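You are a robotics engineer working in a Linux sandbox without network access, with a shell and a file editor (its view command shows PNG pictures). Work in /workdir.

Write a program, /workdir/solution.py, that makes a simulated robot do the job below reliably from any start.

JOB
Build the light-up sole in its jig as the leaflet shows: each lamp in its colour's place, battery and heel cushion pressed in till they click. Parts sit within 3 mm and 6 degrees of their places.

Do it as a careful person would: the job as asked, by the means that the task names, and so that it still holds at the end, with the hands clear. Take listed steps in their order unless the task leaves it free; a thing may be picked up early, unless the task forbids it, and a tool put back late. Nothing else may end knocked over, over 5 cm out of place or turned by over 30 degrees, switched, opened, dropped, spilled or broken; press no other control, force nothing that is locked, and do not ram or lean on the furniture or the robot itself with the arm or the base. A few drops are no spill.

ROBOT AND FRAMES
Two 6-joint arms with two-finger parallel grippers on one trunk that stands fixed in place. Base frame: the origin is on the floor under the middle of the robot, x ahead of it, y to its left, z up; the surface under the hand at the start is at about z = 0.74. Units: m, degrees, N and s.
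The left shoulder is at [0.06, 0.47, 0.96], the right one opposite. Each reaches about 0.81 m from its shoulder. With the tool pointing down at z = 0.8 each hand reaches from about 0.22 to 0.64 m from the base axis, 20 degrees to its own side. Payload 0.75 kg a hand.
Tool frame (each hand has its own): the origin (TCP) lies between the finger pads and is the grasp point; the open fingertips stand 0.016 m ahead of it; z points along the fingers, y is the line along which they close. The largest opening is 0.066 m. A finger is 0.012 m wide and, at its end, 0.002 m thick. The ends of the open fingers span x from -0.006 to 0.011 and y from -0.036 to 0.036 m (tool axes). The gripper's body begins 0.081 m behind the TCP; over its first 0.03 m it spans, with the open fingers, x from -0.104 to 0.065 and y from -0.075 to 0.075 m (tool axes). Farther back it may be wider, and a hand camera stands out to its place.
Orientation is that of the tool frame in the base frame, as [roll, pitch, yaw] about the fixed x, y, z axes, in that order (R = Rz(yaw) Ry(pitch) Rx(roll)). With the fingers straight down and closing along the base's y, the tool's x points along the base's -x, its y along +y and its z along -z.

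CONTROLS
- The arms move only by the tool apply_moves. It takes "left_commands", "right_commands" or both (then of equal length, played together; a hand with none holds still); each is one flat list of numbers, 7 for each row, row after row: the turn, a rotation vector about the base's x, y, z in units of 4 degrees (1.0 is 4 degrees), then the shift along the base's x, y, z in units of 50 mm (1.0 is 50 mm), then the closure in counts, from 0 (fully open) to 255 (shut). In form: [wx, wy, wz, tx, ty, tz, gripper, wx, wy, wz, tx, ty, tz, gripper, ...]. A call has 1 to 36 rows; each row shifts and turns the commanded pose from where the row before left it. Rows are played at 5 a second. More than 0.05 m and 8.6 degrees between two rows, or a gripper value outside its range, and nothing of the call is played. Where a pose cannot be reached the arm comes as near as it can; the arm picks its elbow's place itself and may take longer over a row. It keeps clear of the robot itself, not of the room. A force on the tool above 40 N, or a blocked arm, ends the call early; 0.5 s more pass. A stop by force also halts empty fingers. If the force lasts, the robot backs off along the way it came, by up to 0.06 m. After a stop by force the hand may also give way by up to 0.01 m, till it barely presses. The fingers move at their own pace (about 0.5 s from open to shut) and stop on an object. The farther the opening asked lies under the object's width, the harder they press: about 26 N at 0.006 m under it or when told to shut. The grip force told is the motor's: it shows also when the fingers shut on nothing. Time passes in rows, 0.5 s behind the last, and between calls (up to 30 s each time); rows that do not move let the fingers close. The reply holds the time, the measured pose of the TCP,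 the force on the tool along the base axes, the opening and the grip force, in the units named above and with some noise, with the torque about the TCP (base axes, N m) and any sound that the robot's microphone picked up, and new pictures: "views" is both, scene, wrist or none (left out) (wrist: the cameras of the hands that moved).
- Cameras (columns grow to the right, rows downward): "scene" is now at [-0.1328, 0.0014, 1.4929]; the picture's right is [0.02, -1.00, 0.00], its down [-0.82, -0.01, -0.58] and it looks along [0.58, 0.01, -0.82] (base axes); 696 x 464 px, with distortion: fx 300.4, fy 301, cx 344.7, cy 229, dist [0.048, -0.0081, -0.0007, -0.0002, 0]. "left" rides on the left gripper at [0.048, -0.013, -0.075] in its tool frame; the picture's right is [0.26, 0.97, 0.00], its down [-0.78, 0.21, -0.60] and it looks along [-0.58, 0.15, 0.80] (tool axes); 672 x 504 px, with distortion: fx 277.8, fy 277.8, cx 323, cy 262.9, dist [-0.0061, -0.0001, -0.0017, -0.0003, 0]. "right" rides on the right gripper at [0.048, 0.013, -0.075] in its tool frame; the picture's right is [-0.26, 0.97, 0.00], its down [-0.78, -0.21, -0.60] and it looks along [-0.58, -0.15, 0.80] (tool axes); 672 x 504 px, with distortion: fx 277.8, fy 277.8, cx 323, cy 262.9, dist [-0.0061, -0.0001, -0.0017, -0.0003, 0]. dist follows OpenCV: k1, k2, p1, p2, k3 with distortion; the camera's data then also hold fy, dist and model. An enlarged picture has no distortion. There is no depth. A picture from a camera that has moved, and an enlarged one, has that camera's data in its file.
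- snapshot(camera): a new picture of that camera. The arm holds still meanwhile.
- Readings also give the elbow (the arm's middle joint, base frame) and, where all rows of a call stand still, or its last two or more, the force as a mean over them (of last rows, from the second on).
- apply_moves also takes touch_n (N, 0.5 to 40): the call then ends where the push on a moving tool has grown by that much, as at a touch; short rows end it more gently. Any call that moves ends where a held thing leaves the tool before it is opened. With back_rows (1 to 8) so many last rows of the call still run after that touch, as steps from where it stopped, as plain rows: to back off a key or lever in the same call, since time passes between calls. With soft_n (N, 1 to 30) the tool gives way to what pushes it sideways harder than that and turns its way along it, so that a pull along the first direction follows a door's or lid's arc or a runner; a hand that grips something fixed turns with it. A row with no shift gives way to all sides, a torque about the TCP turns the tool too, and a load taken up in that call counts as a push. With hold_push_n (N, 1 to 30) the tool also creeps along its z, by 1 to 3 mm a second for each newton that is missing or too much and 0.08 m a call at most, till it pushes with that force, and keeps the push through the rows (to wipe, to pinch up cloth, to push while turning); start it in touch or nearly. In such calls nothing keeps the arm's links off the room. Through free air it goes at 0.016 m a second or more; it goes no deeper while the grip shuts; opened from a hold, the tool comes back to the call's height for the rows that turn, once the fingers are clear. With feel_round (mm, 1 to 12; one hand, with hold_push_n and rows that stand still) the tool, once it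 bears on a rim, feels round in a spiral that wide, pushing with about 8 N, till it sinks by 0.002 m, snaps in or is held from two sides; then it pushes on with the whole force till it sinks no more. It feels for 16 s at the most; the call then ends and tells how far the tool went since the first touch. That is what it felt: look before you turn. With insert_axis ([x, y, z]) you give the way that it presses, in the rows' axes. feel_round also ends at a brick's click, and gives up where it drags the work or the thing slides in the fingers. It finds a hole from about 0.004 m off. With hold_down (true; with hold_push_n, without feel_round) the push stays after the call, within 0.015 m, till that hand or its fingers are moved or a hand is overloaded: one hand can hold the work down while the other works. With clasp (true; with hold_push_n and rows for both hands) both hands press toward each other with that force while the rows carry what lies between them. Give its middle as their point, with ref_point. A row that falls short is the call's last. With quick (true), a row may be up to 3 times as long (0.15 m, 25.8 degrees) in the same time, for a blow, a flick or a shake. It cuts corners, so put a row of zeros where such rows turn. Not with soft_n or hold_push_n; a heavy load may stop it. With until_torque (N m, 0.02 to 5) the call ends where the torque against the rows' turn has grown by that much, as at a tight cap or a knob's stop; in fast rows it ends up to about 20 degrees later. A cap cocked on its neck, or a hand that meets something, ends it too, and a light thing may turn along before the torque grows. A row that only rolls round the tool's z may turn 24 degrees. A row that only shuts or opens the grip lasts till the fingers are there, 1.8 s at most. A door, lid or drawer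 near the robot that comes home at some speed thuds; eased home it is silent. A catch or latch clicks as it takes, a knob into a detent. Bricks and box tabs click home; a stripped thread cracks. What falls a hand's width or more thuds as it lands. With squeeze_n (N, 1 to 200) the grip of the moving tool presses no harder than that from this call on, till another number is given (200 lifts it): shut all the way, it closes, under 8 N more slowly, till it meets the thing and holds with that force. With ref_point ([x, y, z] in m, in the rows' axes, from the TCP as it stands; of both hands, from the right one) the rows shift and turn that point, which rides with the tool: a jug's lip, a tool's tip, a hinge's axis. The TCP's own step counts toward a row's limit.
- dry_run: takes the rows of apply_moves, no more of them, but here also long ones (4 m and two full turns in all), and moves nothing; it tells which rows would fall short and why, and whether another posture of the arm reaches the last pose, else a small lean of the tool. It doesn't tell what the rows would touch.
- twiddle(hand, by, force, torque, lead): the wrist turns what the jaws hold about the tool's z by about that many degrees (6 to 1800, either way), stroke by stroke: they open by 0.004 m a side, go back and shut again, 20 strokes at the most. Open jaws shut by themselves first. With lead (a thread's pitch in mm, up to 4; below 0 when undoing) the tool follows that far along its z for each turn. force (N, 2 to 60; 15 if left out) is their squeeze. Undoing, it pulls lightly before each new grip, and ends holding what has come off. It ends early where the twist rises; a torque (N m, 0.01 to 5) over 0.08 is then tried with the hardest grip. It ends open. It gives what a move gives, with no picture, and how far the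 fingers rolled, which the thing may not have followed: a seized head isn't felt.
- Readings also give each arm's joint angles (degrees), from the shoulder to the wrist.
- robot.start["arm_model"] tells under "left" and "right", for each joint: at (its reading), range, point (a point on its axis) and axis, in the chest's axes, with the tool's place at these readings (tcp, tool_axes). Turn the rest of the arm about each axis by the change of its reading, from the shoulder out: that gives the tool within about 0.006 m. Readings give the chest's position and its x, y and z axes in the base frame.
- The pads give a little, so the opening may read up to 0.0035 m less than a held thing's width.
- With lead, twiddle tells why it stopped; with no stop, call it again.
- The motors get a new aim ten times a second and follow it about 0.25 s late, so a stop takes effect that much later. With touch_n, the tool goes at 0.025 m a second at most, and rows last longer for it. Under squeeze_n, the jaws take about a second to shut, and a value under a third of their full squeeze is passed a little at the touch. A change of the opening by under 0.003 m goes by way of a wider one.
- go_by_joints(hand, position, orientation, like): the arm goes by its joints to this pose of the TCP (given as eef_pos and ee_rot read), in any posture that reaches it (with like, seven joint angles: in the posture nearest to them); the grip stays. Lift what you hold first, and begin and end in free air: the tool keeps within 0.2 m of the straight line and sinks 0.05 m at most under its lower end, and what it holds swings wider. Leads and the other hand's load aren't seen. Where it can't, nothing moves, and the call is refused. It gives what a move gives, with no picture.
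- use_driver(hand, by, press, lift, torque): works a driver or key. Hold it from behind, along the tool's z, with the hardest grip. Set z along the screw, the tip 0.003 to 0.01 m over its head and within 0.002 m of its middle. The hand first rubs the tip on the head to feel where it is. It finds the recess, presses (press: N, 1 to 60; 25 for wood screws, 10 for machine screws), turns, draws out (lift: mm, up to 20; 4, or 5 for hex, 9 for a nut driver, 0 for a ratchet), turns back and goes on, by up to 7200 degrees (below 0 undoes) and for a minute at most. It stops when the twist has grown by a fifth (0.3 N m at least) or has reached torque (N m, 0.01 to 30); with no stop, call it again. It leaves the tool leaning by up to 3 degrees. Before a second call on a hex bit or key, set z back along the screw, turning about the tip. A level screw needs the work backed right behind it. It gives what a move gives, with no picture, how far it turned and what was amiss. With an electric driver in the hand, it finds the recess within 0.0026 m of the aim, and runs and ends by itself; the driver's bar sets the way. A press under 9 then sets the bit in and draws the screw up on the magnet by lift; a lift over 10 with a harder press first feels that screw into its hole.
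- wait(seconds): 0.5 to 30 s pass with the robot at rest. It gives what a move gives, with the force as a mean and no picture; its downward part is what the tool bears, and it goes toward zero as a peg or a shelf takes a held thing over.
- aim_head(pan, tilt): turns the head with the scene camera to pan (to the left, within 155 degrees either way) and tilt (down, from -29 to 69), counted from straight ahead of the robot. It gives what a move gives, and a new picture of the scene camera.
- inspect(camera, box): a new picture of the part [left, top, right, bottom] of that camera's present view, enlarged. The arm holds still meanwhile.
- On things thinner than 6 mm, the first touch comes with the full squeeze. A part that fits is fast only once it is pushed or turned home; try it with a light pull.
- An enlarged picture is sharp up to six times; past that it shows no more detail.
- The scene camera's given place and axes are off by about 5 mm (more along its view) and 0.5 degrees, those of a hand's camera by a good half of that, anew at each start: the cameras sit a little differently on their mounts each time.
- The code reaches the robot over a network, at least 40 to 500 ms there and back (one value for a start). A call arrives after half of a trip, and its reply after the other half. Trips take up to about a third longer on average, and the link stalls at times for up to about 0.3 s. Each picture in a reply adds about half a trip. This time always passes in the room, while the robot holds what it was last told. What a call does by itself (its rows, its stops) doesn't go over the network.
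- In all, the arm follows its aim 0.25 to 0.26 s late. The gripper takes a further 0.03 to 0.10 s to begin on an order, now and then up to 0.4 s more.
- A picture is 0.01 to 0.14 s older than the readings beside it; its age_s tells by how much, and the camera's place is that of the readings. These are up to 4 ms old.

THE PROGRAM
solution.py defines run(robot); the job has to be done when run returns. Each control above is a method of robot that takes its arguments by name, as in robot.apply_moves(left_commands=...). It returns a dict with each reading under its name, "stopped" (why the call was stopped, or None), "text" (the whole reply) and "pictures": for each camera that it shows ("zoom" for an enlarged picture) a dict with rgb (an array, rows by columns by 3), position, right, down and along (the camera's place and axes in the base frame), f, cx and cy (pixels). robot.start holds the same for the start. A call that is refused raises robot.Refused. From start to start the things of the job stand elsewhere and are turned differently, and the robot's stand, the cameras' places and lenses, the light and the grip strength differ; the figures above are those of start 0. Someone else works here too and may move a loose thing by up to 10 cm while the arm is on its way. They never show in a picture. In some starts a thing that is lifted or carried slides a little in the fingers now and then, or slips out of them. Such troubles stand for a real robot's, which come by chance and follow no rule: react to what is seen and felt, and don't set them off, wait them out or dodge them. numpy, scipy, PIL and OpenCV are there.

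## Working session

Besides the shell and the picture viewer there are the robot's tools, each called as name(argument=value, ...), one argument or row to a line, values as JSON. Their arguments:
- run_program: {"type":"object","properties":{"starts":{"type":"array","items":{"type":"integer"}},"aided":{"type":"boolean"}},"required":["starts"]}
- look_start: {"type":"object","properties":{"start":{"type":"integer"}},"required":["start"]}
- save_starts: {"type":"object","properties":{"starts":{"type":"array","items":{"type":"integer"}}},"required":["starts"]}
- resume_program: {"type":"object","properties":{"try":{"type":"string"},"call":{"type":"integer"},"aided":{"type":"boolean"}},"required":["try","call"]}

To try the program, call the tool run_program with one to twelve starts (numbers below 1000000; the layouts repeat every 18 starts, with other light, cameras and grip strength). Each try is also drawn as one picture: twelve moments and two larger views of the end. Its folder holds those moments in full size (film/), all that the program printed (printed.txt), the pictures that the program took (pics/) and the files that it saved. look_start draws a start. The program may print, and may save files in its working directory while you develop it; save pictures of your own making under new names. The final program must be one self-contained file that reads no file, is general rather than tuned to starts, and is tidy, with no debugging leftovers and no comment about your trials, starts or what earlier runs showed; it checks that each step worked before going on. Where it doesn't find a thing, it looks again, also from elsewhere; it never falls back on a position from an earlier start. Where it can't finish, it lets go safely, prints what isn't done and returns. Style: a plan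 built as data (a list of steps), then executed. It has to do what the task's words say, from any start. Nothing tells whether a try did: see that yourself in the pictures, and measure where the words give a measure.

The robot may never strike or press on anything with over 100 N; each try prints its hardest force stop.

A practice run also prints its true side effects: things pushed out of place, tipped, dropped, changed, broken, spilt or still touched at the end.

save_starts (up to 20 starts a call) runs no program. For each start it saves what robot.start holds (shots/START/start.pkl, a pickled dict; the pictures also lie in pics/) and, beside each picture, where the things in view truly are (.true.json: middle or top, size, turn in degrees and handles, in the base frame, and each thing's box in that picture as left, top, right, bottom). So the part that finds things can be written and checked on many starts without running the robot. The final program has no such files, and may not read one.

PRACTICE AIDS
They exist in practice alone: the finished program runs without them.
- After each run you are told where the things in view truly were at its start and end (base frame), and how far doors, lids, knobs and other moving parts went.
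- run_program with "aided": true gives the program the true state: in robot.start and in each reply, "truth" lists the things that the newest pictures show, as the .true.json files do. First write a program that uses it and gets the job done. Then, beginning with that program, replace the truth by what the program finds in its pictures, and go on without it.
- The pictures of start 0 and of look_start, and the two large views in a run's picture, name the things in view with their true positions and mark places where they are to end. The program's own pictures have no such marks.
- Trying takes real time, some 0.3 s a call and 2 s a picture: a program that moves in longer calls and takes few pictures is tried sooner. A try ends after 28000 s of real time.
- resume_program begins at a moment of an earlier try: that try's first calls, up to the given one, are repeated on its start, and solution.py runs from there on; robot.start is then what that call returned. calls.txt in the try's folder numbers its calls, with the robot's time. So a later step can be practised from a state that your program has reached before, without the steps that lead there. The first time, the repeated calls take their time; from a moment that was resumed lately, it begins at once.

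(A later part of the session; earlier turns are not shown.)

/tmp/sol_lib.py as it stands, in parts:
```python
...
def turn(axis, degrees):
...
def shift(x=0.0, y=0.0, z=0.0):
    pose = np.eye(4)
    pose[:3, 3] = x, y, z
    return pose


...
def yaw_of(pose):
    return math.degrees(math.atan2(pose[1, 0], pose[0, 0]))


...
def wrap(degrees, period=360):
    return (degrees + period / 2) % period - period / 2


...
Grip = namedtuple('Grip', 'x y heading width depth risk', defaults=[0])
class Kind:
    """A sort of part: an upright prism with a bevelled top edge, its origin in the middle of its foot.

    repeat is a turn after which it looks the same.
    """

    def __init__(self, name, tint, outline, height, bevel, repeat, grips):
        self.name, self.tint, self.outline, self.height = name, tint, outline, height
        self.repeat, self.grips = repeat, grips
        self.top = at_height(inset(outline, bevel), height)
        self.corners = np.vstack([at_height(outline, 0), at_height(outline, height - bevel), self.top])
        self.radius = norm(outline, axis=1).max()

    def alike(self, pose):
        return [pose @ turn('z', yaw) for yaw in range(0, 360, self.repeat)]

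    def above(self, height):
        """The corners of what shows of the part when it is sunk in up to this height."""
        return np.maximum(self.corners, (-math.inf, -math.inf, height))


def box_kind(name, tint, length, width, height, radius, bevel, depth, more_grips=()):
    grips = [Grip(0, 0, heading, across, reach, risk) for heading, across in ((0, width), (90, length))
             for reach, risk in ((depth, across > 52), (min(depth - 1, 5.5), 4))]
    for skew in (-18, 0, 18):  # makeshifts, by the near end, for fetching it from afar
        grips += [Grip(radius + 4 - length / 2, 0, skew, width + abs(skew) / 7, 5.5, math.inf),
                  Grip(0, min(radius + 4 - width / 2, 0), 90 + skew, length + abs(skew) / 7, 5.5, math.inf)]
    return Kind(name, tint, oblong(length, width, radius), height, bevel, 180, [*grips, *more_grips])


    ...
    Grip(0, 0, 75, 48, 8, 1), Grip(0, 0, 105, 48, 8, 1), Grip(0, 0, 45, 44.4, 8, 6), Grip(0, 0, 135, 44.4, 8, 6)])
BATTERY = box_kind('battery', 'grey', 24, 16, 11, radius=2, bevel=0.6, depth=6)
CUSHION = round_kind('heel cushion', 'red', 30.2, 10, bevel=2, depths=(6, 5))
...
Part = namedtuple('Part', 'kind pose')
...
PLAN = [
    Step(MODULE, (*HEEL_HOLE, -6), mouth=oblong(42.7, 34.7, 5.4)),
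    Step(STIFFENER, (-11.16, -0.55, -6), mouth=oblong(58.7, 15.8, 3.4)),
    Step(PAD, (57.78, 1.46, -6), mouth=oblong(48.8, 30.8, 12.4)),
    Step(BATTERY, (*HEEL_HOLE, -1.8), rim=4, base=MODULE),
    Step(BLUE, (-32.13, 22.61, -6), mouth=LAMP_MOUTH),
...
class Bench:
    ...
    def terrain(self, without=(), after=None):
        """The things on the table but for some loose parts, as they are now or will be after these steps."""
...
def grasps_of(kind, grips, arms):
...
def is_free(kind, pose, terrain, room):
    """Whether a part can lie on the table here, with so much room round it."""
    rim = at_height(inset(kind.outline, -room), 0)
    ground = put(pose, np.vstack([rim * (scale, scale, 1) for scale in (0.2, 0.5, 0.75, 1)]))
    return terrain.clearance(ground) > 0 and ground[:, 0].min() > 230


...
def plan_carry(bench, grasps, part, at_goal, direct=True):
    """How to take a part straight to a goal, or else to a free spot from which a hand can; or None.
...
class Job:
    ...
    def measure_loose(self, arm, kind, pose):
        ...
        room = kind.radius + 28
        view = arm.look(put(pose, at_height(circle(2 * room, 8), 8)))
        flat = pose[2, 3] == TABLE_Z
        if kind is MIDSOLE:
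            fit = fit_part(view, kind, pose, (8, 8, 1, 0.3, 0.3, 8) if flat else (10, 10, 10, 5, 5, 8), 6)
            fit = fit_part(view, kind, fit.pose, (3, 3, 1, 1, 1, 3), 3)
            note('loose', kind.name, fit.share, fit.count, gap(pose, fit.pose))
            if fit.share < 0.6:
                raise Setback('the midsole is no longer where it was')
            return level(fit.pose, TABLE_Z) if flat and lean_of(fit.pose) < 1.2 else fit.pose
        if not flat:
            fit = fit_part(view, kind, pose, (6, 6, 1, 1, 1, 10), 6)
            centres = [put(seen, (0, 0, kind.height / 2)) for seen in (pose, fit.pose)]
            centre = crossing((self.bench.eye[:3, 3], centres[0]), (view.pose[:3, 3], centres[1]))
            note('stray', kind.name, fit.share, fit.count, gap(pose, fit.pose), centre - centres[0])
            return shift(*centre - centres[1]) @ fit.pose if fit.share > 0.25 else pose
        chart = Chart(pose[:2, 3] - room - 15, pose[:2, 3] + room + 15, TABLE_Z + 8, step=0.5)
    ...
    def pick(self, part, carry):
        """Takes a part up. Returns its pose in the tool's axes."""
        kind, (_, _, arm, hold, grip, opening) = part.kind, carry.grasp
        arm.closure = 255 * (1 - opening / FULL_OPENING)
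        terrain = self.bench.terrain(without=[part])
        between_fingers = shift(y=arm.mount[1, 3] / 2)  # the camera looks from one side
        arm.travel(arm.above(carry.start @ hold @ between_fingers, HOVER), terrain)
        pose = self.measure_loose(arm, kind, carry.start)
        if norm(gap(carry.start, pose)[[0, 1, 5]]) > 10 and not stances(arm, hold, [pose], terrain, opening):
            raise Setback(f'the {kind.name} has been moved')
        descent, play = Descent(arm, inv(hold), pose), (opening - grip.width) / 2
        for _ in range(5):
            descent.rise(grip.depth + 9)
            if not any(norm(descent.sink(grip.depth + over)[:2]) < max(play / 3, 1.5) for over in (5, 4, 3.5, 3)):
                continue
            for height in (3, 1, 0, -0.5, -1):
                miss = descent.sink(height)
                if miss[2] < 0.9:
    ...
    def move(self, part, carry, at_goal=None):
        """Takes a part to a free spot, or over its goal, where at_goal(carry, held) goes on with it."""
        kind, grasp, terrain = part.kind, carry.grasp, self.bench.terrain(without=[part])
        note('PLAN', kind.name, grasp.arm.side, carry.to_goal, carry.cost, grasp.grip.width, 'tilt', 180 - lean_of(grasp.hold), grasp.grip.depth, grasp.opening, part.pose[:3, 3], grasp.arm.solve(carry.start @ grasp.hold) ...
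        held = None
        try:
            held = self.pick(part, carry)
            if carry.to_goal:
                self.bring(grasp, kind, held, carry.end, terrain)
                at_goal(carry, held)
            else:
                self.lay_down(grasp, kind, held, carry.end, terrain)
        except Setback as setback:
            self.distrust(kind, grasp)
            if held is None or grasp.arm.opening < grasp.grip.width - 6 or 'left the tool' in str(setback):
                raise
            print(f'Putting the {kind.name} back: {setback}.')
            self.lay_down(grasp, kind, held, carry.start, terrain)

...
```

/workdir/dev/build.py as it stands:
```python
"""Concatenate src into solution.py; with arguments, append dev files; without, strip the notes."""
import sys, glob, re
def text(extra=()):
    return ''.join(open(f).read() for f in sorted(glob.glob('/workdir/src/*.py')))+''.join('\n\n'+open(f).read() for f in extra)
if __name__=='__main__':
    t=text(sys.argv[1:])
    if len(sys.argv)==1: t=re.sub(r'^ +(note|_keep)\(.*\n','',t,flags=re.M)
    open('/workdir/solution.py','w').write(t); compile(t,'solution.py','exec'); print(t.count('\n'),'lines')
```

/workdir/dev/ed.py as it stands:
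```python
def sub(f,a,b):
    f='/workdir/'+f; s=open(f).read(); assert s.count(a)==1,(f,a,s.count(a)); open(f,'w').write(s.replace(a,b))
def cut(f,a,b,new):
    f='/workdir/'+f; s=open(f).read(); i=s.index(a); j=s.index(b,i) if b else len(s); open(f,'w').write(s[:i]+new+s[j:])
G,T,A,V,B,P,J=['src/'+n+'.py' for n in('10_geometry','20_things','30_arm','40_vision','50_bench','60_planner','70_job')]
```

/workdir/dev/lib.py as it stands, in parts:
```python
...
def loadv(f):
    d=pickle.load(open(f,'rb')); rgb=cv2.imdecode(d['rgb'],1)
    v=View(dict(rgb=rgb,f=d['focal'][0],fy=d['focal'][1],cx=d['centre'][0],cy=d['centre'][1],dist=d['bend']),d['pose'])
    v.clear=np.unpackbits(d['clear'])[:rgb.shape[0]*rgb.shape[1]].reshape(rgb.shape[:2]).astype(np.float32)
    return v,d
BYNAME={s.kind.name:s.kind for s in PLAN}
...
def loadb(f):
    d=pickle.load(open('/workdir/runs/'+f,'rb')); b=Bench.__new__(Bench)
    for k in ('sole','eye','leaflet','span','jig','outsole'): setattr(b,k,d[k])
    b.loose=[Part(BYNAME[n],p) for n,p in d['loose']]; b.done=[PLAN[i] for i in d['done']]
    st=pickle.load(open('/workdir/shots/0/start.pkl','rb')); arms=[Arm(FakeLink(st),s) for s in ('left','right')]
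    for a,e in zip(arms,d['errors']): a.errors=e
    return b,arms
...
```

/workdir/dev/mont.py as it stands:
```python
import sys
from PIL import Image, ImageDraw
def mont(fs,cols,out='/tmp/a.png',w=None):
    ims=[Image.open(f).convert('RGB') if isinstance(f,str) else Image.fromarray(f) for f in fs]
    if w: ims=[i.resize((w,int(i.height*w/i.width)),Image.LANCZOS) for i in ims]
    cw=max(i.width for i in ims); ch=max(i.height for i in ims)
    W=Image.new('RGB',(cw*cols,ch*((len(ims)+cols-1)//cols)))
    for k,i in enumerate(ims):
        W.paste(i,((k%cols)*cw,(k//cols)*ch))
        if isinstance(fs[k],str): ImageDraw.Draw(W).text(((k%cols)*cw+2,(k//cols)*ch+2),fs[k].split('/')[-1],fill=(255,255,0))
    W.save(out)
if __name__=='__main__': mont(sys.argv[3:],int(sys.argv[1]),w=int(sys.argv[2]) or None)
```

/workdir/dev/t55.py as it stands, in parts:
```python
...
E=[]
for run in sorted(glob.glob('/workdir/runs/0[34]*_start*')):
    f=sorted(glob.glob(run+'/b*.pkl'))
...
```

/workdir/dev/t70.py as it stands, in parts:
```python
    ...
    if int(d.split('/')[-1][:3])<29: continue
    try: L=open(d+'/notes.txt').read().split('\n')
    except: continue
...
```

View /tmp/a.png

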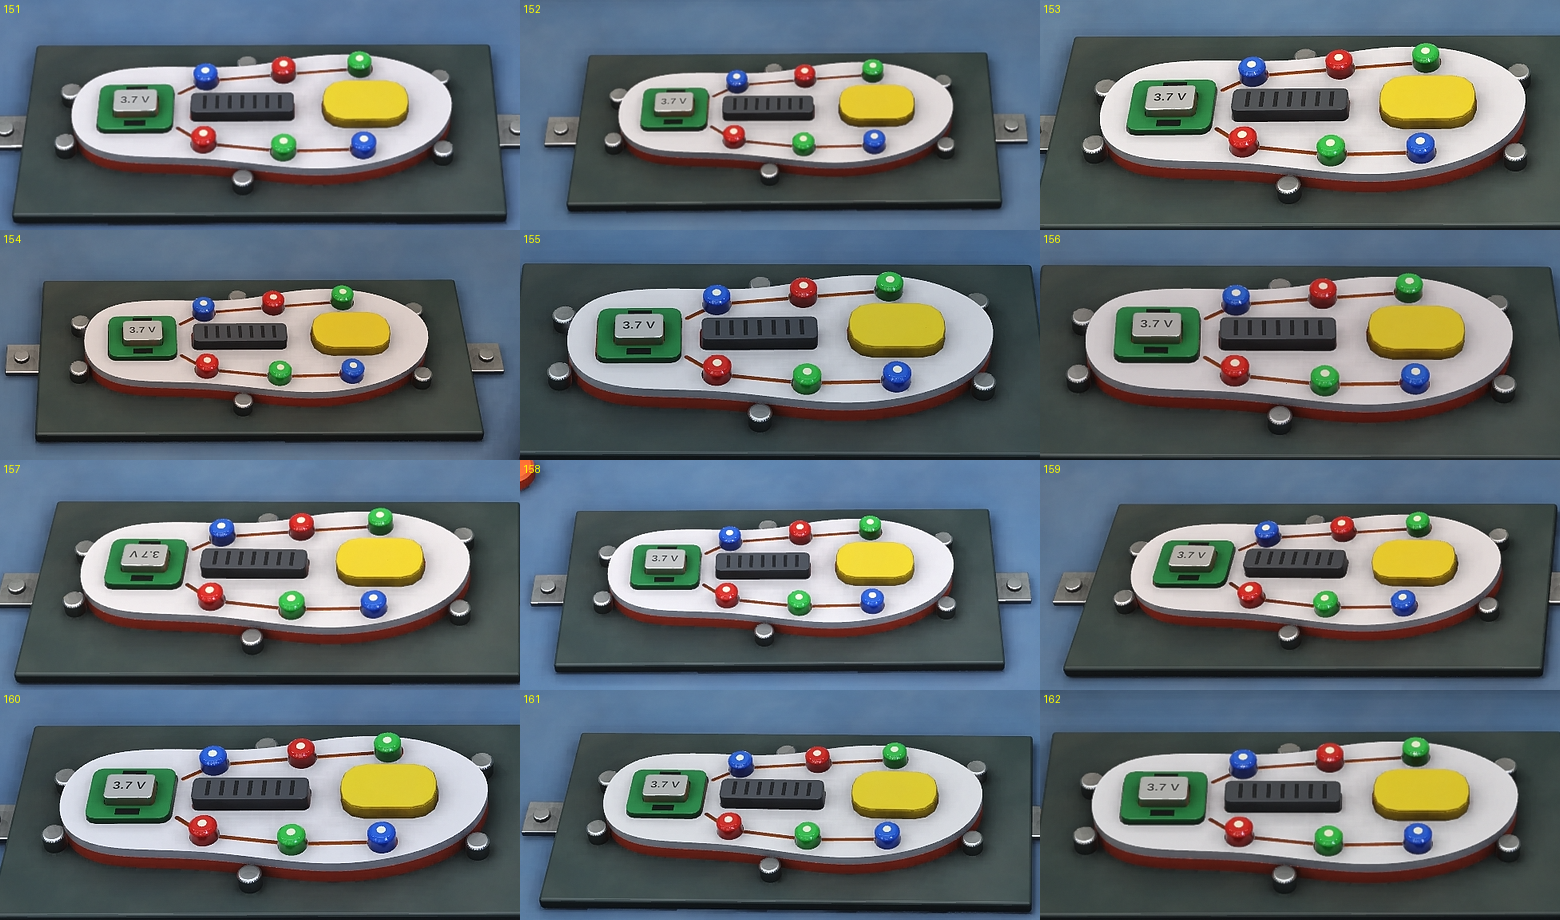

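View /tmp/b.png

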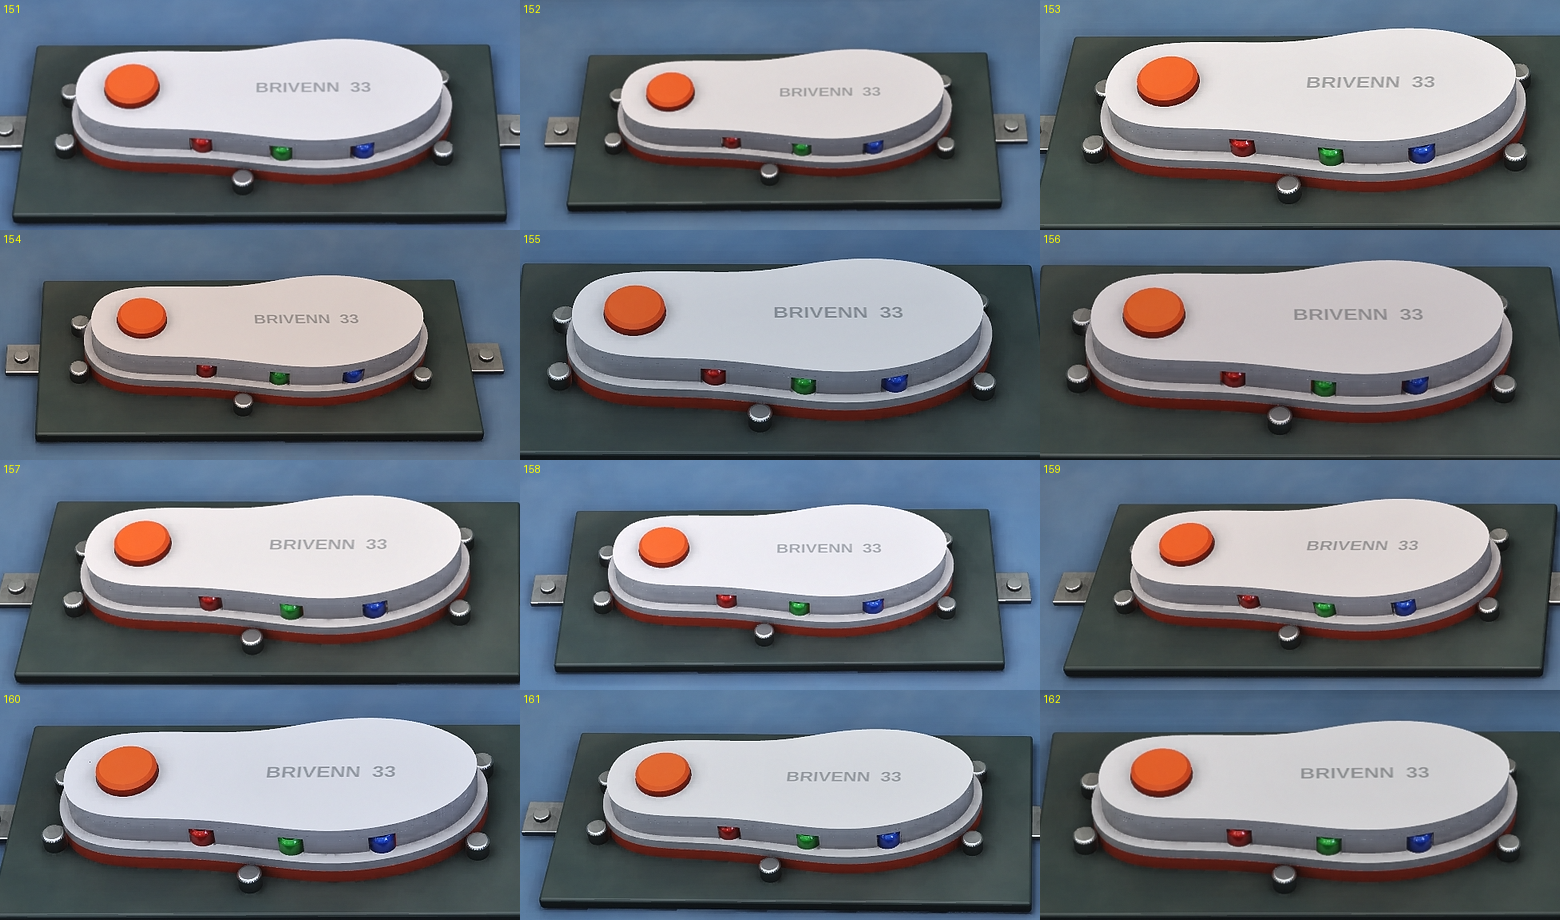

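```bash
cd /workdir; ls -d /tmp/src_v*; grep -n "is BATTERY" /tmp/src_v*/*.py | grep -v 40_vision | cut -c1-220; grep -l "BATTERY else None" runs/*/solution.py | head -2; cat shots/0/pics/*scene.true.json 2>/dev/null | python3 -c "
import json,sys
d=json.load(sys.stdin)
d=d if isinstance(d,list) else d.get('things',d)
for t in d:
    if any(w in json.dumps(t) for w in ('battery','module','stiffener')): print(json.dumps(t)[:600])
"; ls shots | wc -l; ls runs/054_start130/v00*_scene.pkl | head
```

```text
/tmp/src_v1
/tmp/src_v10
/tmp/src_v11
/tmp/src_v2
/tmp/src_v3
/tmp/src_v4
/tmp/src_v5
/tmp/src_v6
/tmp/src_v7
/tmp/src_v8
/tmp/src_v9
/tmp/src_v1/60_planner.py:69:    if kind is BATTERY:
/tmp/src_v10/60_planner.py:106:        seats = kind.alike(bench.seat(step) @ shift(z=step.depth - depth))[:1 if kind is BATTERY else None]
/tmp/src_v11/60_planner.py:106:        seats = kind.alike(bench.seat(step) @ shift(z=step.depth - depth))[:1 if kind is BATTERY else None]
/tmp/src_v2/60_planner.py:99:            seats = kind.alike(bench.seat(step) @ shift(z=step.depth - depth))[:1 if kind is BATTERY else None]
/tmp/src_v3/60_planner.py:104:            seats = kind.alike(bench.seat(step) @ shift(z=step.depth - depth))[:1 if kind is BATTERY else None]
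/tmp/src_v4/60_planner.py:104:            seats = kind.alike(bench.seat(step) @ shift(z=step.depth - depth))[:1 if kind is BATTERY else None]
/tmp/src_v5/60_planner.py:105:            seats = kind.alike(bench.seat(step) @ shift(z=step.depth - depth))[:1 if kind is BATTERY else None]
/tmp/src_v6/60_planner.py:105:            seats = kind.alike(bench.seat(step) @ shift(z=step.depth - depth))[:1 if kind is BATTERY else None]
/tmp/src_v7/60_planner.py:105:            seats = kind.alike(bench.seat(step) @ shift(z=step.depth - depth))[:1 if kind is BATTERY else None]
/tmp/src_v8/60_planner.py:108:            seats = kind.alike(bench.seat(step) @ shift(z=step.depth - depth))[:1 if kind is BATTERY else None]
/tmp/src_v9/60_planner.py:109:            seats = kind.alike(bench.seat(step) @ shift(z=step.depth - depth))[:1 if kind is BATTERY else None]
runs/021_start13/solution.py
runs/021_start18/solution.py
{"name": "flasher module", "centre": [0.403, 0.099, 0.745], "size": [0.042, 0.034, 0.01], "yaw": 72.0, "tilt": 0, "foot_top_z": [0.74, 0.75], "box": [309, 216, 326, 230]}
{"name": "sole stiffener", "centre": [0.588, 0.345, 0.747], "size": [0.058, 0.015, 0.014], "yaw": 167.0, "tilt": 0, "foot_top_z": [0.74, 0.754], "box": [242, 169, 255, 185]}
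{"name": "flasher battery", "centre": [0.526, 0.207, 0.745], "size": [0.024, 0.016, 0.011], "yaw": -64.0, "tilt": 0, "foot_top_z": [0.74, 0.751], "box": [283, 188, 292, 195]}
58
runs/054_start130/v0006_scene.pkl
runs/054_start130/v0007_scene.pkl
runs/054_start130/v0008_scene.pkl
runs/054_start130/v0009_scene.pkl
runs/054_start130/v0010_scene.pkl
runs/054_start130/v0011_scene.pkl
runs/054_start130/v0046_scene.pkl
runs/054_start130/v0047_scene.pkl
runs/054_start130/v0048_scene.pkl
runs/054_start130/v0049_scene.pkl
```

```bash
cd /workdir/dev; export OMP_NUM_THREADS=1; sed -n 60,80p /tmp/src_v1/60_planner.py; python3 - <<'E'
import json,glob
out=[]
for f in sorted(glob.glob('/workdir/shots/*/pics/*scene.true.json'),key=lambda f:int(f.split('/')[3])):
    d=json.load(open(f)); d=d if isinstance(d,list) else d.get('things',d)
    out+=[(int(f.split('/')[3]),t['yaw']) for t in d if 'battery' in t['name']]
print(out)
E
cat > t77.py <<'E'
from lib import *
v,d=loadv('/workdir/runs/054_start130/v0008_scene.pkl')
cv2.imwrite('/tmp/a.png',cv2.resize(v.rgb.astype(np.uint8)[...,::-1],None,fx=2,fy=2,interpolation=cv2.INTER_CUBIC))
E
python3 t77.py
```

```text
def plan_carry(bench, arms, step, part):
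    """How to take a part to its seat, or else to a free spot from which a hand can do so.

    Returns the carry, and whether it ends at the seat; the carry is None if no hand can take the part.
    """
    kind, terrain = part.kind, bench.terrain(without=part)
    seats = kind.alike(bench.sole @ shift(*step.seat[:2], step.rim - set_depth(step)))
    if kind is BATTERY:
        seats = seats[:1]
    options = [(cost, grasp, stances(grasp, kind.alike(part.pose), terrain, wide_opening(grasp.width)),
                stances(grasp, seats, terrain, grasp.width + 5)) for cost, grasp in grasps_of(kind, arms)]
    direct = min(filter(None, (cheapest_carry(*option) for option in options)), key=lambda carry: carry.cost, default=None)
    if direct and direct.cost < 6:
        return direct, True
    takers, setters = ([option for arm in arms for option in sorted(
        (option for option in options if option[side] and option[1].arm is arm),
        key=lambda option: option[0] + option[side][0].cost)[:3]] for side in (2, 3))
    best, best_cost = direct, direct.cost - 3 if direct else math.inf
    footprint = at_height(inset(kind.outline, -14), 0)
[(0, -64.0), (1, -112.0), (2, -65.0), (3, -71.0), (4, -99.0), (5, -122.0), (6, -97.0), (7, -109.0), (8, -85.0), (9, -133.0), (10, -63.0), (11, -64.0), (12, -65.0), (13, -104.0), (14, -57.0), (15, -86.0), (16, -97.0), (17, -65.0), (900000, -64.0), (900001, -112.0), (900002, -65.0), (900003, -71.0), (900004, -99.0), (900005, -122.0), (900006, -97.0), (900007, -109.0), (900008, -85.0), (900009, -133.0), (900010, -63.0), (900011, -64.0), (900012, -65.0), (900013, -104.0), (900014, -57.0), (900015, -86.0), (900016, -97.0), (900017, -65.0), (900018, -64.0), (900019, -112.0), (900020, -65.0), (900021, -71.0), (900022, -99.0), (900023, -122.0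), (900024, -97.0), (900025, -109.0), (900026, -85.0), (900027, -133.0), (900028, -63.0), (900029, -64.0), (900031, -104.0), (900032, -57.0), (900033, -86.0), (900034, -97.0), (900035, -65.0), (900036, -64.0), (900037, -112.0), (900038, -65.0), (900039, -71.0)]
```

View /tmp/a.png

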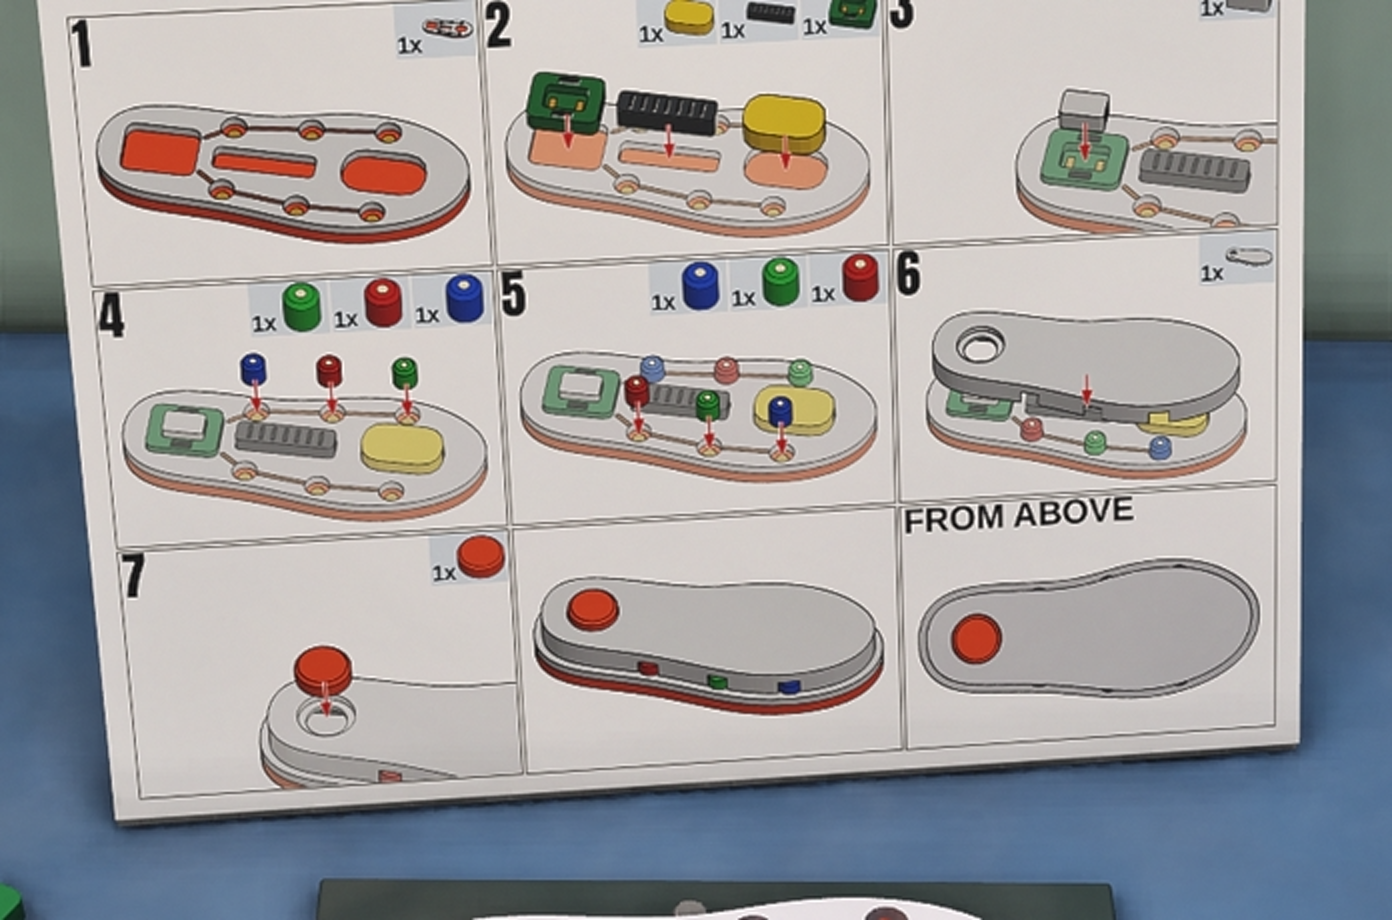

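```bash
cd /workdir/dev; export OMP_NUM_THREADS=1; grep -c "left the tool\|slipped out" ../runs/*/printed.txt | grep -v ":0" | tr '\n' ' '; echo; cat > t78.py <<'E'
from lib import *
import os
# how far things were turned when they were moved by someone else
for run in sorted(glob.glob('/workdir/runs/0[34]*')+glob.glob('/workdir/runs/05[0-4]*')):
    if not os.path.exists(run+'/notes.txt'): continue
    notes=open(run+'/notes.txt').read().split('\n')
    fs=sorted(glob.glob(run+'/b*.pkl')); 
    for l in notes:
        if 'SETBACK' in l and ('no longer' in l or 'been moved' in l or 'left the tool' in l):
            n=int(l[1:l.index(']')])
            a=[f for f in fs if int(f[-8:-4])<=n]; b=[f for f in fs if int(f[-8:-4])>n]
            if not a or not b: continue
            A,B=(pickle.load(open(f,'rb'))['loose'] for f in (a[-1],b[0]))
            gone=[(k,p) for k,p in A if not any(k==k2 and norm(p[:2,3]-q[:2,3])<3 for k2,q in B)]
            new=[(k,p) for k,p in B if not any(k==k2 and norm(p[:2,3]-q[:2,3])<3 for k2,q in A)]
            for k,p in gone:
                for k2,q in new:
                    if k==k2 and ('tool' in l or BYNAME[k].repeat>10): print(run[14:],'SLIP' if 'tool' in l else 'moved',k,round(norm(p[:2,3]-q[:2,3])),round(wrap(yaw_of(q)-yaw_of(p),BYNAME[k].repeat)))
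E
python3 t78.py; for s in 159 161 162; do echo $s; grep -n -i "stop\|left the" ../runs/058_start$s/calls.txt | cut -c1-200; done
```

```text
../runs/019_start3/printed.txt:2 ../runs/021_start26/printed.txt:13 ../runs/022_start26/printed.txt:2 ../runs/025_start30/printed.txt:2 ../runs/028_start69/printed.txt:2 ../runs/029_start81/printed.txt:1 ../runs/030_start98/printed.txt:2 ../runs/032_start123/printed.txt:1 ../runs/044_start128/printed.txt:2 ../runs/055_start134/printed.txt:1 ../runs/058_start159/printed.txt:1 ../runs/058_start161/printed.txt:2 ../runs/058_start162/printed.txt:1 
030_start98 SLIP midsole 13 -4
030_start98 SLIP midsole 7 3
032_start123 SLIP flasher module 53 27
044_start127 moved flasher module 97 -15
044_start128 SLIP midsole 6 1
044_start132 moved forefoot pad 90 -4
044_start136 moved stiffener 83 -1
050_start33 moved stiffener 54 20
159
161
162
```

```bash
cd /workdir/dev; export OMP_NUM_THREADS=1; cat > t79.py <<'E'
from lib import *
import os
from PIL import Image, ImageDraw
rows=[]
for run in sys.argv[1:]:
    d=f'/workdir/runs/{run}/pics/'
    zs=sorted(glob.glob(d+'*_zoom.json'),key=lambda f:int(os.path.basename(f).split('_')[0]))
    zs=[f for f in zs if json.load(open(f))['position'][2]<1.3][12:]
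    ims=[]
    for f in zs:
        p=Image.open(f[:-4]+'png').convert('RGB').resize((96,72)); ImageDraw.Draw(p).text((1,1),run[-3:]+' '+os.path.basename(f).split('_')[0],fill=(255,255,0)); ims.append(np.array(p))
    rows+=ims+[np.zeros((72,96,3),np.uint8)]*(-len(ims)%16)
mont(rows,16)
E
python3 t79.py 058_start159 058_start161 058_start162
```

```text
(no output)
```

View /tmp/a.png

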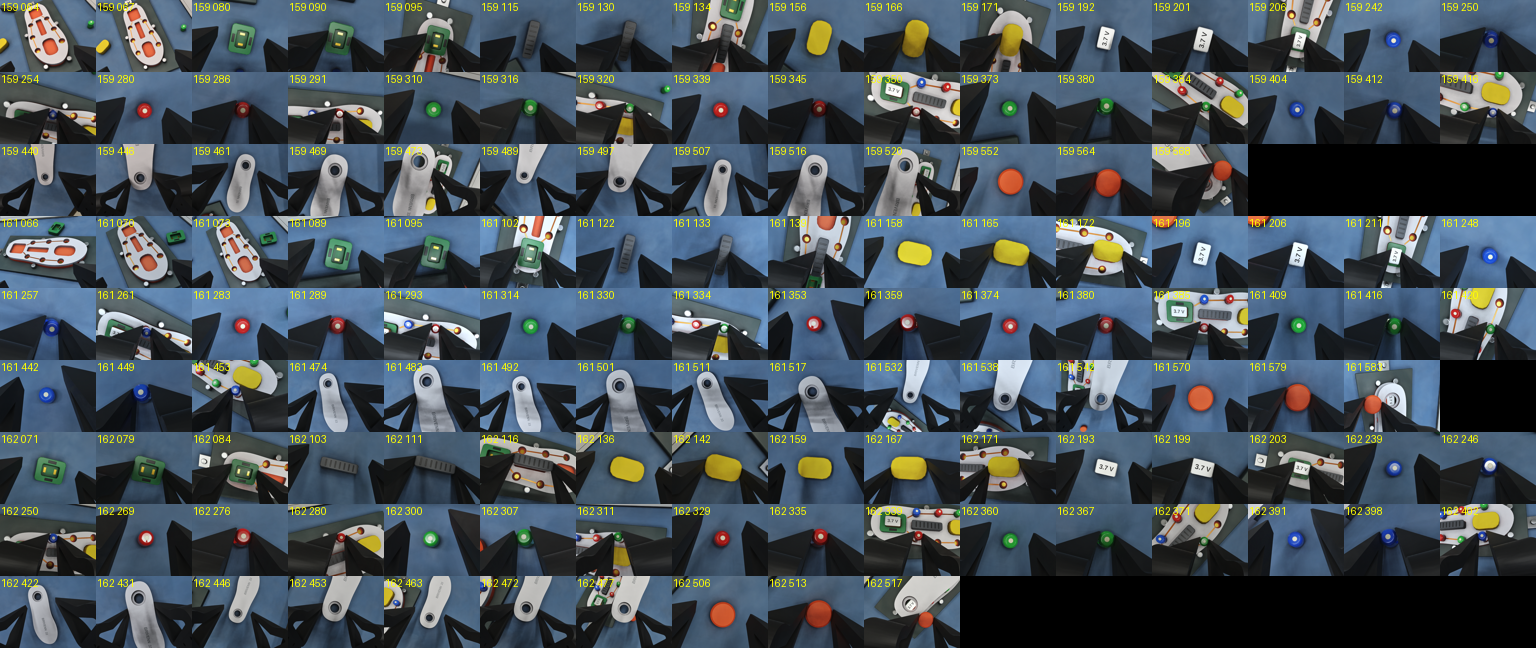

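```bash
cd /workdir/dev; export OMP_NUM_THREADS=1; for r in 028_start69 029_start81 030_start98 044_start128 055_start134; do echo == $r; grep -E "PLAN midsole|grip midsole|STOP|SETBACK|HEARD" ../runs/$r/notes.txt | cut -c1-150 | tail -14; done; cat > t80.py <<'E'
from lib import *
for run in ('030_start98','044_start128','028_start69'):
    L=pickle.load(open(f'/workdir/runs/{run}/log.pkl','rb'))
    for i,(n,name,k,r) in enumerate(L):
        if 'left the tool' in str(r.get('stopped')):
            side='left' if 'left_commands' in k else 'right'
            print(run)
            for n,name,k,r in L[i-3:i+2]:
                if side+'_eef_pos' in r: print('  ',n,len(k.get(side+'_commands',[]))//7,r['t'],r[side+'_eef_pos'],r[side+'_opening'],r[side+'_grasp_force'],str(r.get('stopped'))[:30],r.get('heard'))
E
python3 t80.py; for s in 159 161 162; do echo $s; awk 'NR>425' ../runs/058_start$s/calls.txt | tr -d 's' | awk '{printf "%s:%s:%s ",$1,$2,substr($3,1,2)}' | cut -c1-10; done
```

```text
== 028_start69
[167] SETBACK the stiffener has been moved
[188] SETBACK the stiffener has been moved
[318] HEARD snap
[398] STOP stopped in row 8 (left hand): the held thing left the tool; the commanded pose is now the measured one []
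[398] SETBACK the left arm was stopped in row 8 (left hand): the held thing left the tool; the commanded pose is now the measured one
[573] PLAN midsole right False 4.47 58.5 tilt 25.0 12 66.0 [ 669.05 -159.21  740.  ] [ 24.28  52.7   67.99   8.88  36.92 160.72] [ 54.45  42.75  88.87
[586] grip midsole 58.5 57.9 26.8
[588] STOP stopped in row 6 (right hand): the held thing left the tool; the commanded pose is now the measured one []
[588] SETBACK the right arm was stopped in row 6 (right hand): the held thing left the tool; the commanded pose is now the measured one
[594] PLAN midsole right False 4.22 58.5 tilt 32.0 12 66.0 [ 662.37 -161.24  740.  ] [ 24.8   52.52  71.21   8.25  26.43 166.21] [38.4  59.3  56.97 30
[601] grip midsole 58.5 58.5 26.7
[613] PLAN midsole left True 0.59 58.5 tilt 25.0 12 66.0 [346.49 -41.89 740.  ] [  62.85   60.73   51.81  -20.52   47.96 -139.8 ] [ 29.9   58.41  52.0
[623] grip midsole 58.5 57.8 26.6
[686] HEARD snap
== 029_start81
[173] HEARD snap
[427] PLAN midsole right False 4.52 58.5 tilt 25.0 12 66.0 [ 660.62 -261.98  740.  ] [ 5.8  63.77 45.46 24.69 68.68 98.54] [ 62.78  58.3   56.66  -9.1
[434] grip midsole 58.5 57.7 32.8
[436] STOP stopped in row 6 (right hand): the held thing left the tool; the commanded pose is now the measured one []
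[436] SETBACK the right arm was stopped in row 6 (right hand): the held thing left the tool; the commanded pose is now the measured one
[442] PLAN midsole right False 3.73 58.5 tilt 25.0 12 66.0 [ 655.59 -267.26  740.  ] [ 6.3  64.69 43.57 24.81 71.85 93.89] [ 59.5   59.65  53.9  -13.9
[450] grip midsole 58.5 58.2 32.9
[463] PLAN midsole left True 0.42 58.5 tilt 25.0 12 66.0 [ 345.07 -137.31  740.  ] [ 58.67  52.72  67.68  21.49  39.38 129.39] [20.82 49.67 69.06 29.8
[479] grip midsole 58.5 58.1 32.3
[495] PLAN midsole left True 1.01 58.5 tilt 32.0 12 66.0 [ 344.96 -135.79  740.  ] [ 57.78  49.93  76.37  34.56  29.25 118.01] [18.44 49.61 71.94 39.5
[505] grip midsole 58.5 57.6 32.9
[564] HEARD snap
== 030_start98
[387] grip midsole 21 20.5 32.1
[395] PLAN midsole right False 3.24 58.5 tilt 25.0 12 66.0 [ 574.27 -304.11  740.  ] [ 2.48 52.48 68.3  30.59 62.43 75.94] [ 57.12  57.86  57.2  -10.8
[405] grip midsole 58.5 58.6 32.1
[407] STOP stopped in row 6 (right hand): the held thing left the tool; the commanded pose is now the measured one []
[407] SETBACK the right arm was stopped in row 6 (right hand): the held thing left the tool; the commanded pose is now the measured one
[413] PLAN midsole right False 3.31 58.5 tilt 25.0 12 66.0 [ 573.36 -316.6   740.  ] [ 0.06 50.46 72.46 31.31 60.02 75.83] [ 57.65  59.98  52.85 -10.6
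[422] grip midsole 58.5 57.9 32.1
[435] PLAN midsole left True 0.36 58.5 tilt 25.0 12 66.0 [ 346.93 -139.45  740.  ] [ 56.38  55.11  63.06  20.14  43.57 138.37] [ 29.95  61.18  46.17  
[443] grip midsole 58.5 57.9 31.3
[445] STOP stopped in row 6 (left hand): the held thing left the tool; the commanded pose is now the measured one []
[445] SETBACK the left arm was stopped in row 6 (left hand): the held thing left the tool; the commanded pose is now the measured one
[451] PLAN midsole left True 0.95 58.5 tilt 32.0 12 66.0 [ 345.58 -133.    740.  ] [ 55.51  50.9   74.6   32.45  31.66 128.14] [ 27.94  59.13  52.84  
[459] grip midsole 58.5 57.8 32.1
[518] HEARD snap
== 044_start128
[179] HEARD snap
[372] PLAN midsole right False 3.47 58.5 tilt 18.0 12 66.0 [ 564.89 -244.86  740.  ] [ 22.68  61.16  48.28  -1.83  88.72 -18.2 ] [ 41.91  41.21  89.11
[382] grip midsole 58.5 57.7 33.5
[384] STOP stopped in row 6 (right hand): the held thing left the tool; the commanded pose is now the measured one []
[384] SETBACK the right arm was stopped in row 6 (right hand): the held thing left the tool; the commanded pose is now the measured one
[390] PLAN midsole right False 3.41 58.5 tilt 18.0 12 66.0 [ 560.8 -248.9  740. ] [ 22.87  62.33  45.91  -2.03  89.84 -18.99] [ 41.01  40.23  91.14  2
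[398] grip midsole 58.5 58.2 33.0
[411] PLAN midsole left True 0.41 58.5 tilt 25.0 12 66.0 [ 391.38 -139.8   740.  ] [ 54.02  59.65  53.84  19.1   46.45 135.01] [21.49 49.6  69.64 28.2
[424] grip midsole 58.5 57.6 33.1
[441] PLAN midsole left True 1.01 58.5 tilt 32.0 12 66.0 [ 394.57 -141.12  740.  ] [ 52.69  57.01  61.96  29.8   37.19 125.45] [19.09 49.58 72.44 37.9
[448] grip midsole 58.5 58.1 33.0
[501] HEARD snap
[503] HEARD pop
[506] HEARD snap
== 055_start134
[23] PLAN midsole right False 8.74 58.5 tilt 25.0 12 66.0 [ 616.54 -300.95  740.  ] [ 2.25 62.96 46.73 28.07 74.   77.87] [ 4.16 42.19 89.7  34.91 50.
[30] grip midsole 58.5 58.7 21.0
[33] STOP stopped in row 13 (right hand): the held thing left the tool; the commanded pose is now the measured one []
[33] SETBACK the right arm was stopped in row 13 (right hand): the held thing left the tool; the commanded pose is now the measured one
[39] PLAN midsole right True 6.51 58.5 tilt 43.0 12 66.0 [ 576.   -303.39  740.  ] [-5.85 58.82 63.3  46.35 73.77 60.04] [ 28.92  52.56  53.62  12.27 
[49] grip midsole 58.5 57.4 20.8
[461] PLAN midsole right False 3.29 58.5 tilt 25.0 12 66.0 [ 573.2  -303.84  740.  ] [ 1.09 52.13 68.99 30.12 63.74 72.45] [ 58.12  57.89  57.13 -10.6
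[468] grip midsole 58.5 57.9 21.3
[482] PLAN midsole left True 0.36 58.5 tilt 25.0 12 66.0 [ 348.68 -138.58  740.  ] [ 56.8   55.47  62.36  20.51  44.18 137.63] [ 29.7   61.62  45.31  
[492] grip midsole 58.5 58.2 20.6
[563] HEARD snap
030_start98
   404 2 857.0 [0.5885, -0.3558, 0.765] 0.0657 0.1 None None
   405 3 858.7 [0.5889, -0.3559, 0.7647] 0.0586 32.1 None None
   407 6 862.3 [0.5847, -0.3567, 0.8141] 0.0 22.7 stopped in row 6 (right hand): None
   408 4 864.0 [0.5908, -0.3561, 0.8399] 0.0 22.2 None None
030_start98
   442 1 939.9 [0.3584, -0.0637, 0.7596] 0.0656 0.0 None None
   443 3 941.6 [0.3593, -0.0654, 0.76] 0.0579 31.3 None None
   445 6 944.7 [0.3603, -0.0637, 0.812] 0.0 25.3 stopped in row 6 (left hand):  None
   446 5 946.7 [0.3643, -0.0691, 0.8407] 0.0 24.5 None None
044_start128
   59 3 143.9 [0.4408, 0.0593, 0.7597] 0.0327 32.9 None None
   61 6 146.1 [0.4425, 0.0583, 0.8116] 0.0327 32.8 None None
   62 9 148.5 [0.5529, 0.2045, 0.8111] 0.0 24.4 stopped in row 9 (left hand):  None
   63 4 150.0 [0.5603, 0.2015, 0.8378] 0.0 24.4 None None
044_start128
   381 3 671.8 [0.5318, -0.2788, 0.7628] 0.066 0.2 None None
   382 3 673.3 [0.5326, -0.2799, 0.7624] 0.0577 33.5 None None
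   384 6 676.0 [0.5337, -0.2801, 0.8087] 0.0001 25.8 stopped in row 6 (right hand): None
   385 4 677.5 [0.5383, -0.2784, 0.8314] 0.0001 26.7 None None
028_start69
   395 7 856.7 [0.5747, 0.215, 0.7794] 0.0124 27.3 None None
   396 6 858.8 [0.5731, 0.2125, 0.7914] 0.0124 27.2 None None
   397 5 860.7 [0.5751, 0.2138, 0.8157] 0.0124 27.3 None None
   398 12 863.0 [0.4738, 0.0448, 0.8132] 0.0 21.2 stopped in row 8 (left hand):  None
   399 5 864.8 [0.4793, 0.0446, 0.8402] 0.0 21.2 None None
028_start69
   585 2 1206.0 [0.6069, -0.2027, 0.7581] 0.066 0.1 None None
   586 3 1207.6 [0.6074, -0.2026, 0.7576] 0.0579 26.8 None None
   588 6 1210.5 [0.605, -0.2043, 0.8128] 0.0 21.4 stopped in row 6 (right hand): None
   589 5 1212.4 [0.6097, -0.2024, 0.8413] 0.0 21.2 None None
159
426:812.0:
161
426:840.5:
162
426:748.1:
```

```bash
cd /workdir/dev; export OMP_NUM_THREADS=1; cat > t81.py <<'E'
from lib import *
import os
rng=np.random.default_rng(1); out=[]; seen=set()
for run in sorted(glob.glob('/workdir/runs/0[345]*'),reverse=True):
    s=int(run.split('start')[1])%18
    if s in seen: continue
    fs=[f for f in sorted(glob.glob(run+'/b*.pkl')) if len(pickle.load(open(f,'rb'))['done'])==3]
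    if not fs: continue
    b,arms=loadb(fs[0][14:]); bat=[p for p in b.loose if p.kind is BATTERY]
    if len(bat)!=1: continue
    seen.add(s); g=grasps_of(BATTERY,BATTERY.grips,arms); base=[p for p in b.loose if p is not bat[0]]
    rng=np.random.default_rng(s)
    for k in range(9):
        pose=bat[0].pose
        while k:
            a=rng.uniform(0,2*np.pi); r=rng.uniform(50,100)
            pose=shift(r*np.cos(a),r*np.sin(a))@bat[0].pose@turn('z',rng.uniform(-25,25))
            b.loose=base
            if is_free(BATTERY,pose,b.terrain(),8): break
        part=Part(BATTERY,pose); b.loose=base+[part]
        c=plan_carry(b,g,part,partial(seat_stances,b,PLAN[3]))
        out.append((s,k,None if not c else (c.grasp.arm.side,c.to_goal,round(c.cost,1),c.grasp.grip.heading,round(yaw_of(c.start)),round(yaw_of(c.end)))))
pickle.dump(out,open(sys.argv[1],'wb')); print(len(seen),'layouts')
E
time python3 t81.py /tmp/old.pkl; python3 - <<'E'
from ed import *
sub(T,'''    repeat is a turn after which it looks the same.
    """

    def __init__(self, name, tint, outline, height, bevel, repeat, grips):
        self.name, self.tint, self.outline, self.height = name, tint, outline, height
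        self.repeat, self.grips = repeat, grips
''','''    repeat is a turn after which its shape is the same. A labelled part is never turned end for end.
    """

    def __init__(self, name, tint, outline, height, bevel, repeat, grips, labelled=False):
        self.name, self.tint, self.outline, self.height = name, tint, outline, height
        self.repeat, self.labelled = repeat, labelled
        self.grips = grips + [Grip(-x, -y, heading + 180, *rest) for x, y, heading, *rest in grips if labelled]
''')
sub(T,'''        return [pose @ turn('z', yaw) for yaw in range(0, 360, self.repeat)]
''','''        poses = (pose @ turn('z', yaw) for yaw in range(0, 360, self.repeat))
        return [other for other in poses if not self.labelled or other[1, 0] < 0]
''')
sub(T,"depth, more_grips=()):","depth, more_grips=(), labelled=False):")
sub(T,"180, [*grips, *more_grips])","180, [*grips, *more_grips], labelled)")
sub(T,"radius=2, bevel=0.6, depth=6)","radius=2, bevel=0.6, depth=6, labelled=True)")
sub(P,"[:1 if kind is BATTERY else None]","")
E
time python3 t81.py /tmp/new.pkl; python3 - <<'E'
import pickle
o,n=(pickle.load(open(f'/tmp/{x}.pkl','rb')) for x in('old','new'))
print(len(o),'same',sum(a==b for a,b in zip(o,n)),'none',sum(a[2] is None for a in o),sum(a[2] is None for a in n))
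for a,b in zip(o,n):
    if a!=b: print(a,b[2])
E
```

```text
18 layouts
18 layouts
162 same 136 none 0 0
(4, 4, ('left', True, np.float64(1.4), 90, 105, -90)) ('left', True, np.float64(1.8), 0, -75, -90)
(4, 5, ('left', True, np.float64(1.3), 90, 103, -90)) ('left', True, np.float64(1.4), 0, -77, -90)
(4, 8, ('left', True, np.float64(1.4), 90, 103, -90)) ('left', True, np.float64(2.0), 0, -77, -90)
(17, 3, ('left', True, np.float64(1.2), 0, 127, -90)) ('left', True, np.float64(1.3), 180, -53, -90)
(15, 0, ('left', True, np.float64(0.8), 0, -85, -90)) ('left', True, np.float64(0.8), 180, -85, -90)
(15, 1, ('left', True, np.float64(0.8), 0, -93, -90)) ('left', True, np.float64(0.8), 180, -93, -90)
(15, 2, ('left', True, np.float64(2.0), 90, -103, -90)) ('left', True, np.float64(1.4), 180, -103, -90)
(15, 3, ('left', True, np.float64(0.8), 0, -87, -90)) ('left', True, np.float64(0.8), 180, -87, -90)
(15, 5, ('left', True, np.float64(0.9), 0, -109, -90)) ('left', True, np.float64(0.8), 180, -109, -90)
(15, 6, ('left', True, np.float64(0.8), 0, -98, -90)) ('left', True, np.float64(0.8), 180, -98, -90)
(15, 7, ('left', True, np.float64(0.9), 0, -93, -90)) ('left', True, np.float64(0.8), 180, -93, -90)
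(9, 7, ('left', True, np.float64(1.1), 90, 36, -91)) ('left', True, np.float64(1.6), 90, -144, -91)
(5, 0, ('left', False, np.float64(5.0), 0, -122, 135)) ('left', False, np.float64(5.0), 180, -122, -45)
(5, 1, ('left', False, np.float64(5.0), 0, 59, 135)) ('left', False, np.float64(5.0), 180, -121, -45)
(5, 2, ('left', False, np.float64(5.0), 0, -128, 135)) ('left', False, np.float64(5.1), 180, -128, -45)
(5, 3, ('left', False, np.float64(4.9), 0, -144, 135)) ('left', False, np.float64(5.0), 180, -144, -45)
(5, 4, ('left', False, np.float64(5.1), 0, -135, 135)) ('left', False, np.float64(5.2), 180, -135, -45)
(5, 5, ('left', False, np.float64(5.0), 0, 78, 135)) ('left', False, np.float64(5.0), 180, -102, -45)
(5, 6, ('left', False, np.float64(5.0), 0, 58, 135)) ('left', False, np.float64(5.0), 180, -122, -45)
(5, 7, ('left', False, np.float64(4.9), 90, 61, 135)) ('left', False, np.float64(4.9), 270, -119, -45)
(5, 8, ('left', False, np.float64(5.0), 0, -144, 135)) ('left', False, np.float64(5.2), 180, -144, -45)
(3, 2, ('left', True, np.float64(1.3), 0, 106, -90)) ('left', True, np.float64(1.3), 0, -74, -90)
(3, 3, ('left', True, np.float64(1.3), 0, 121, -90)) ('left', True, np.float64(1.3), 90, -59, -90)
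(3, 5, ('left', True, np.float64(1.3), 0, 122, -90)) ('left', True, np.float64(1.9), 90, -58, -90)
(1, 2, ('left', True, np.float64(1.5), 0, 65, -90)) ('left', True, np.float64(1.9), 90, -115, -90)
(1, 4, ('left', True, np.float64(1.8), 0, 71, -90)) ('left', True, np.float64(1.9), 90, -109, -90)
real	0m17.373s
user	0m16.431s
sys	0m0.217s

real	0m15.755s
user	0m15.495s
sys	0m0.124s
```

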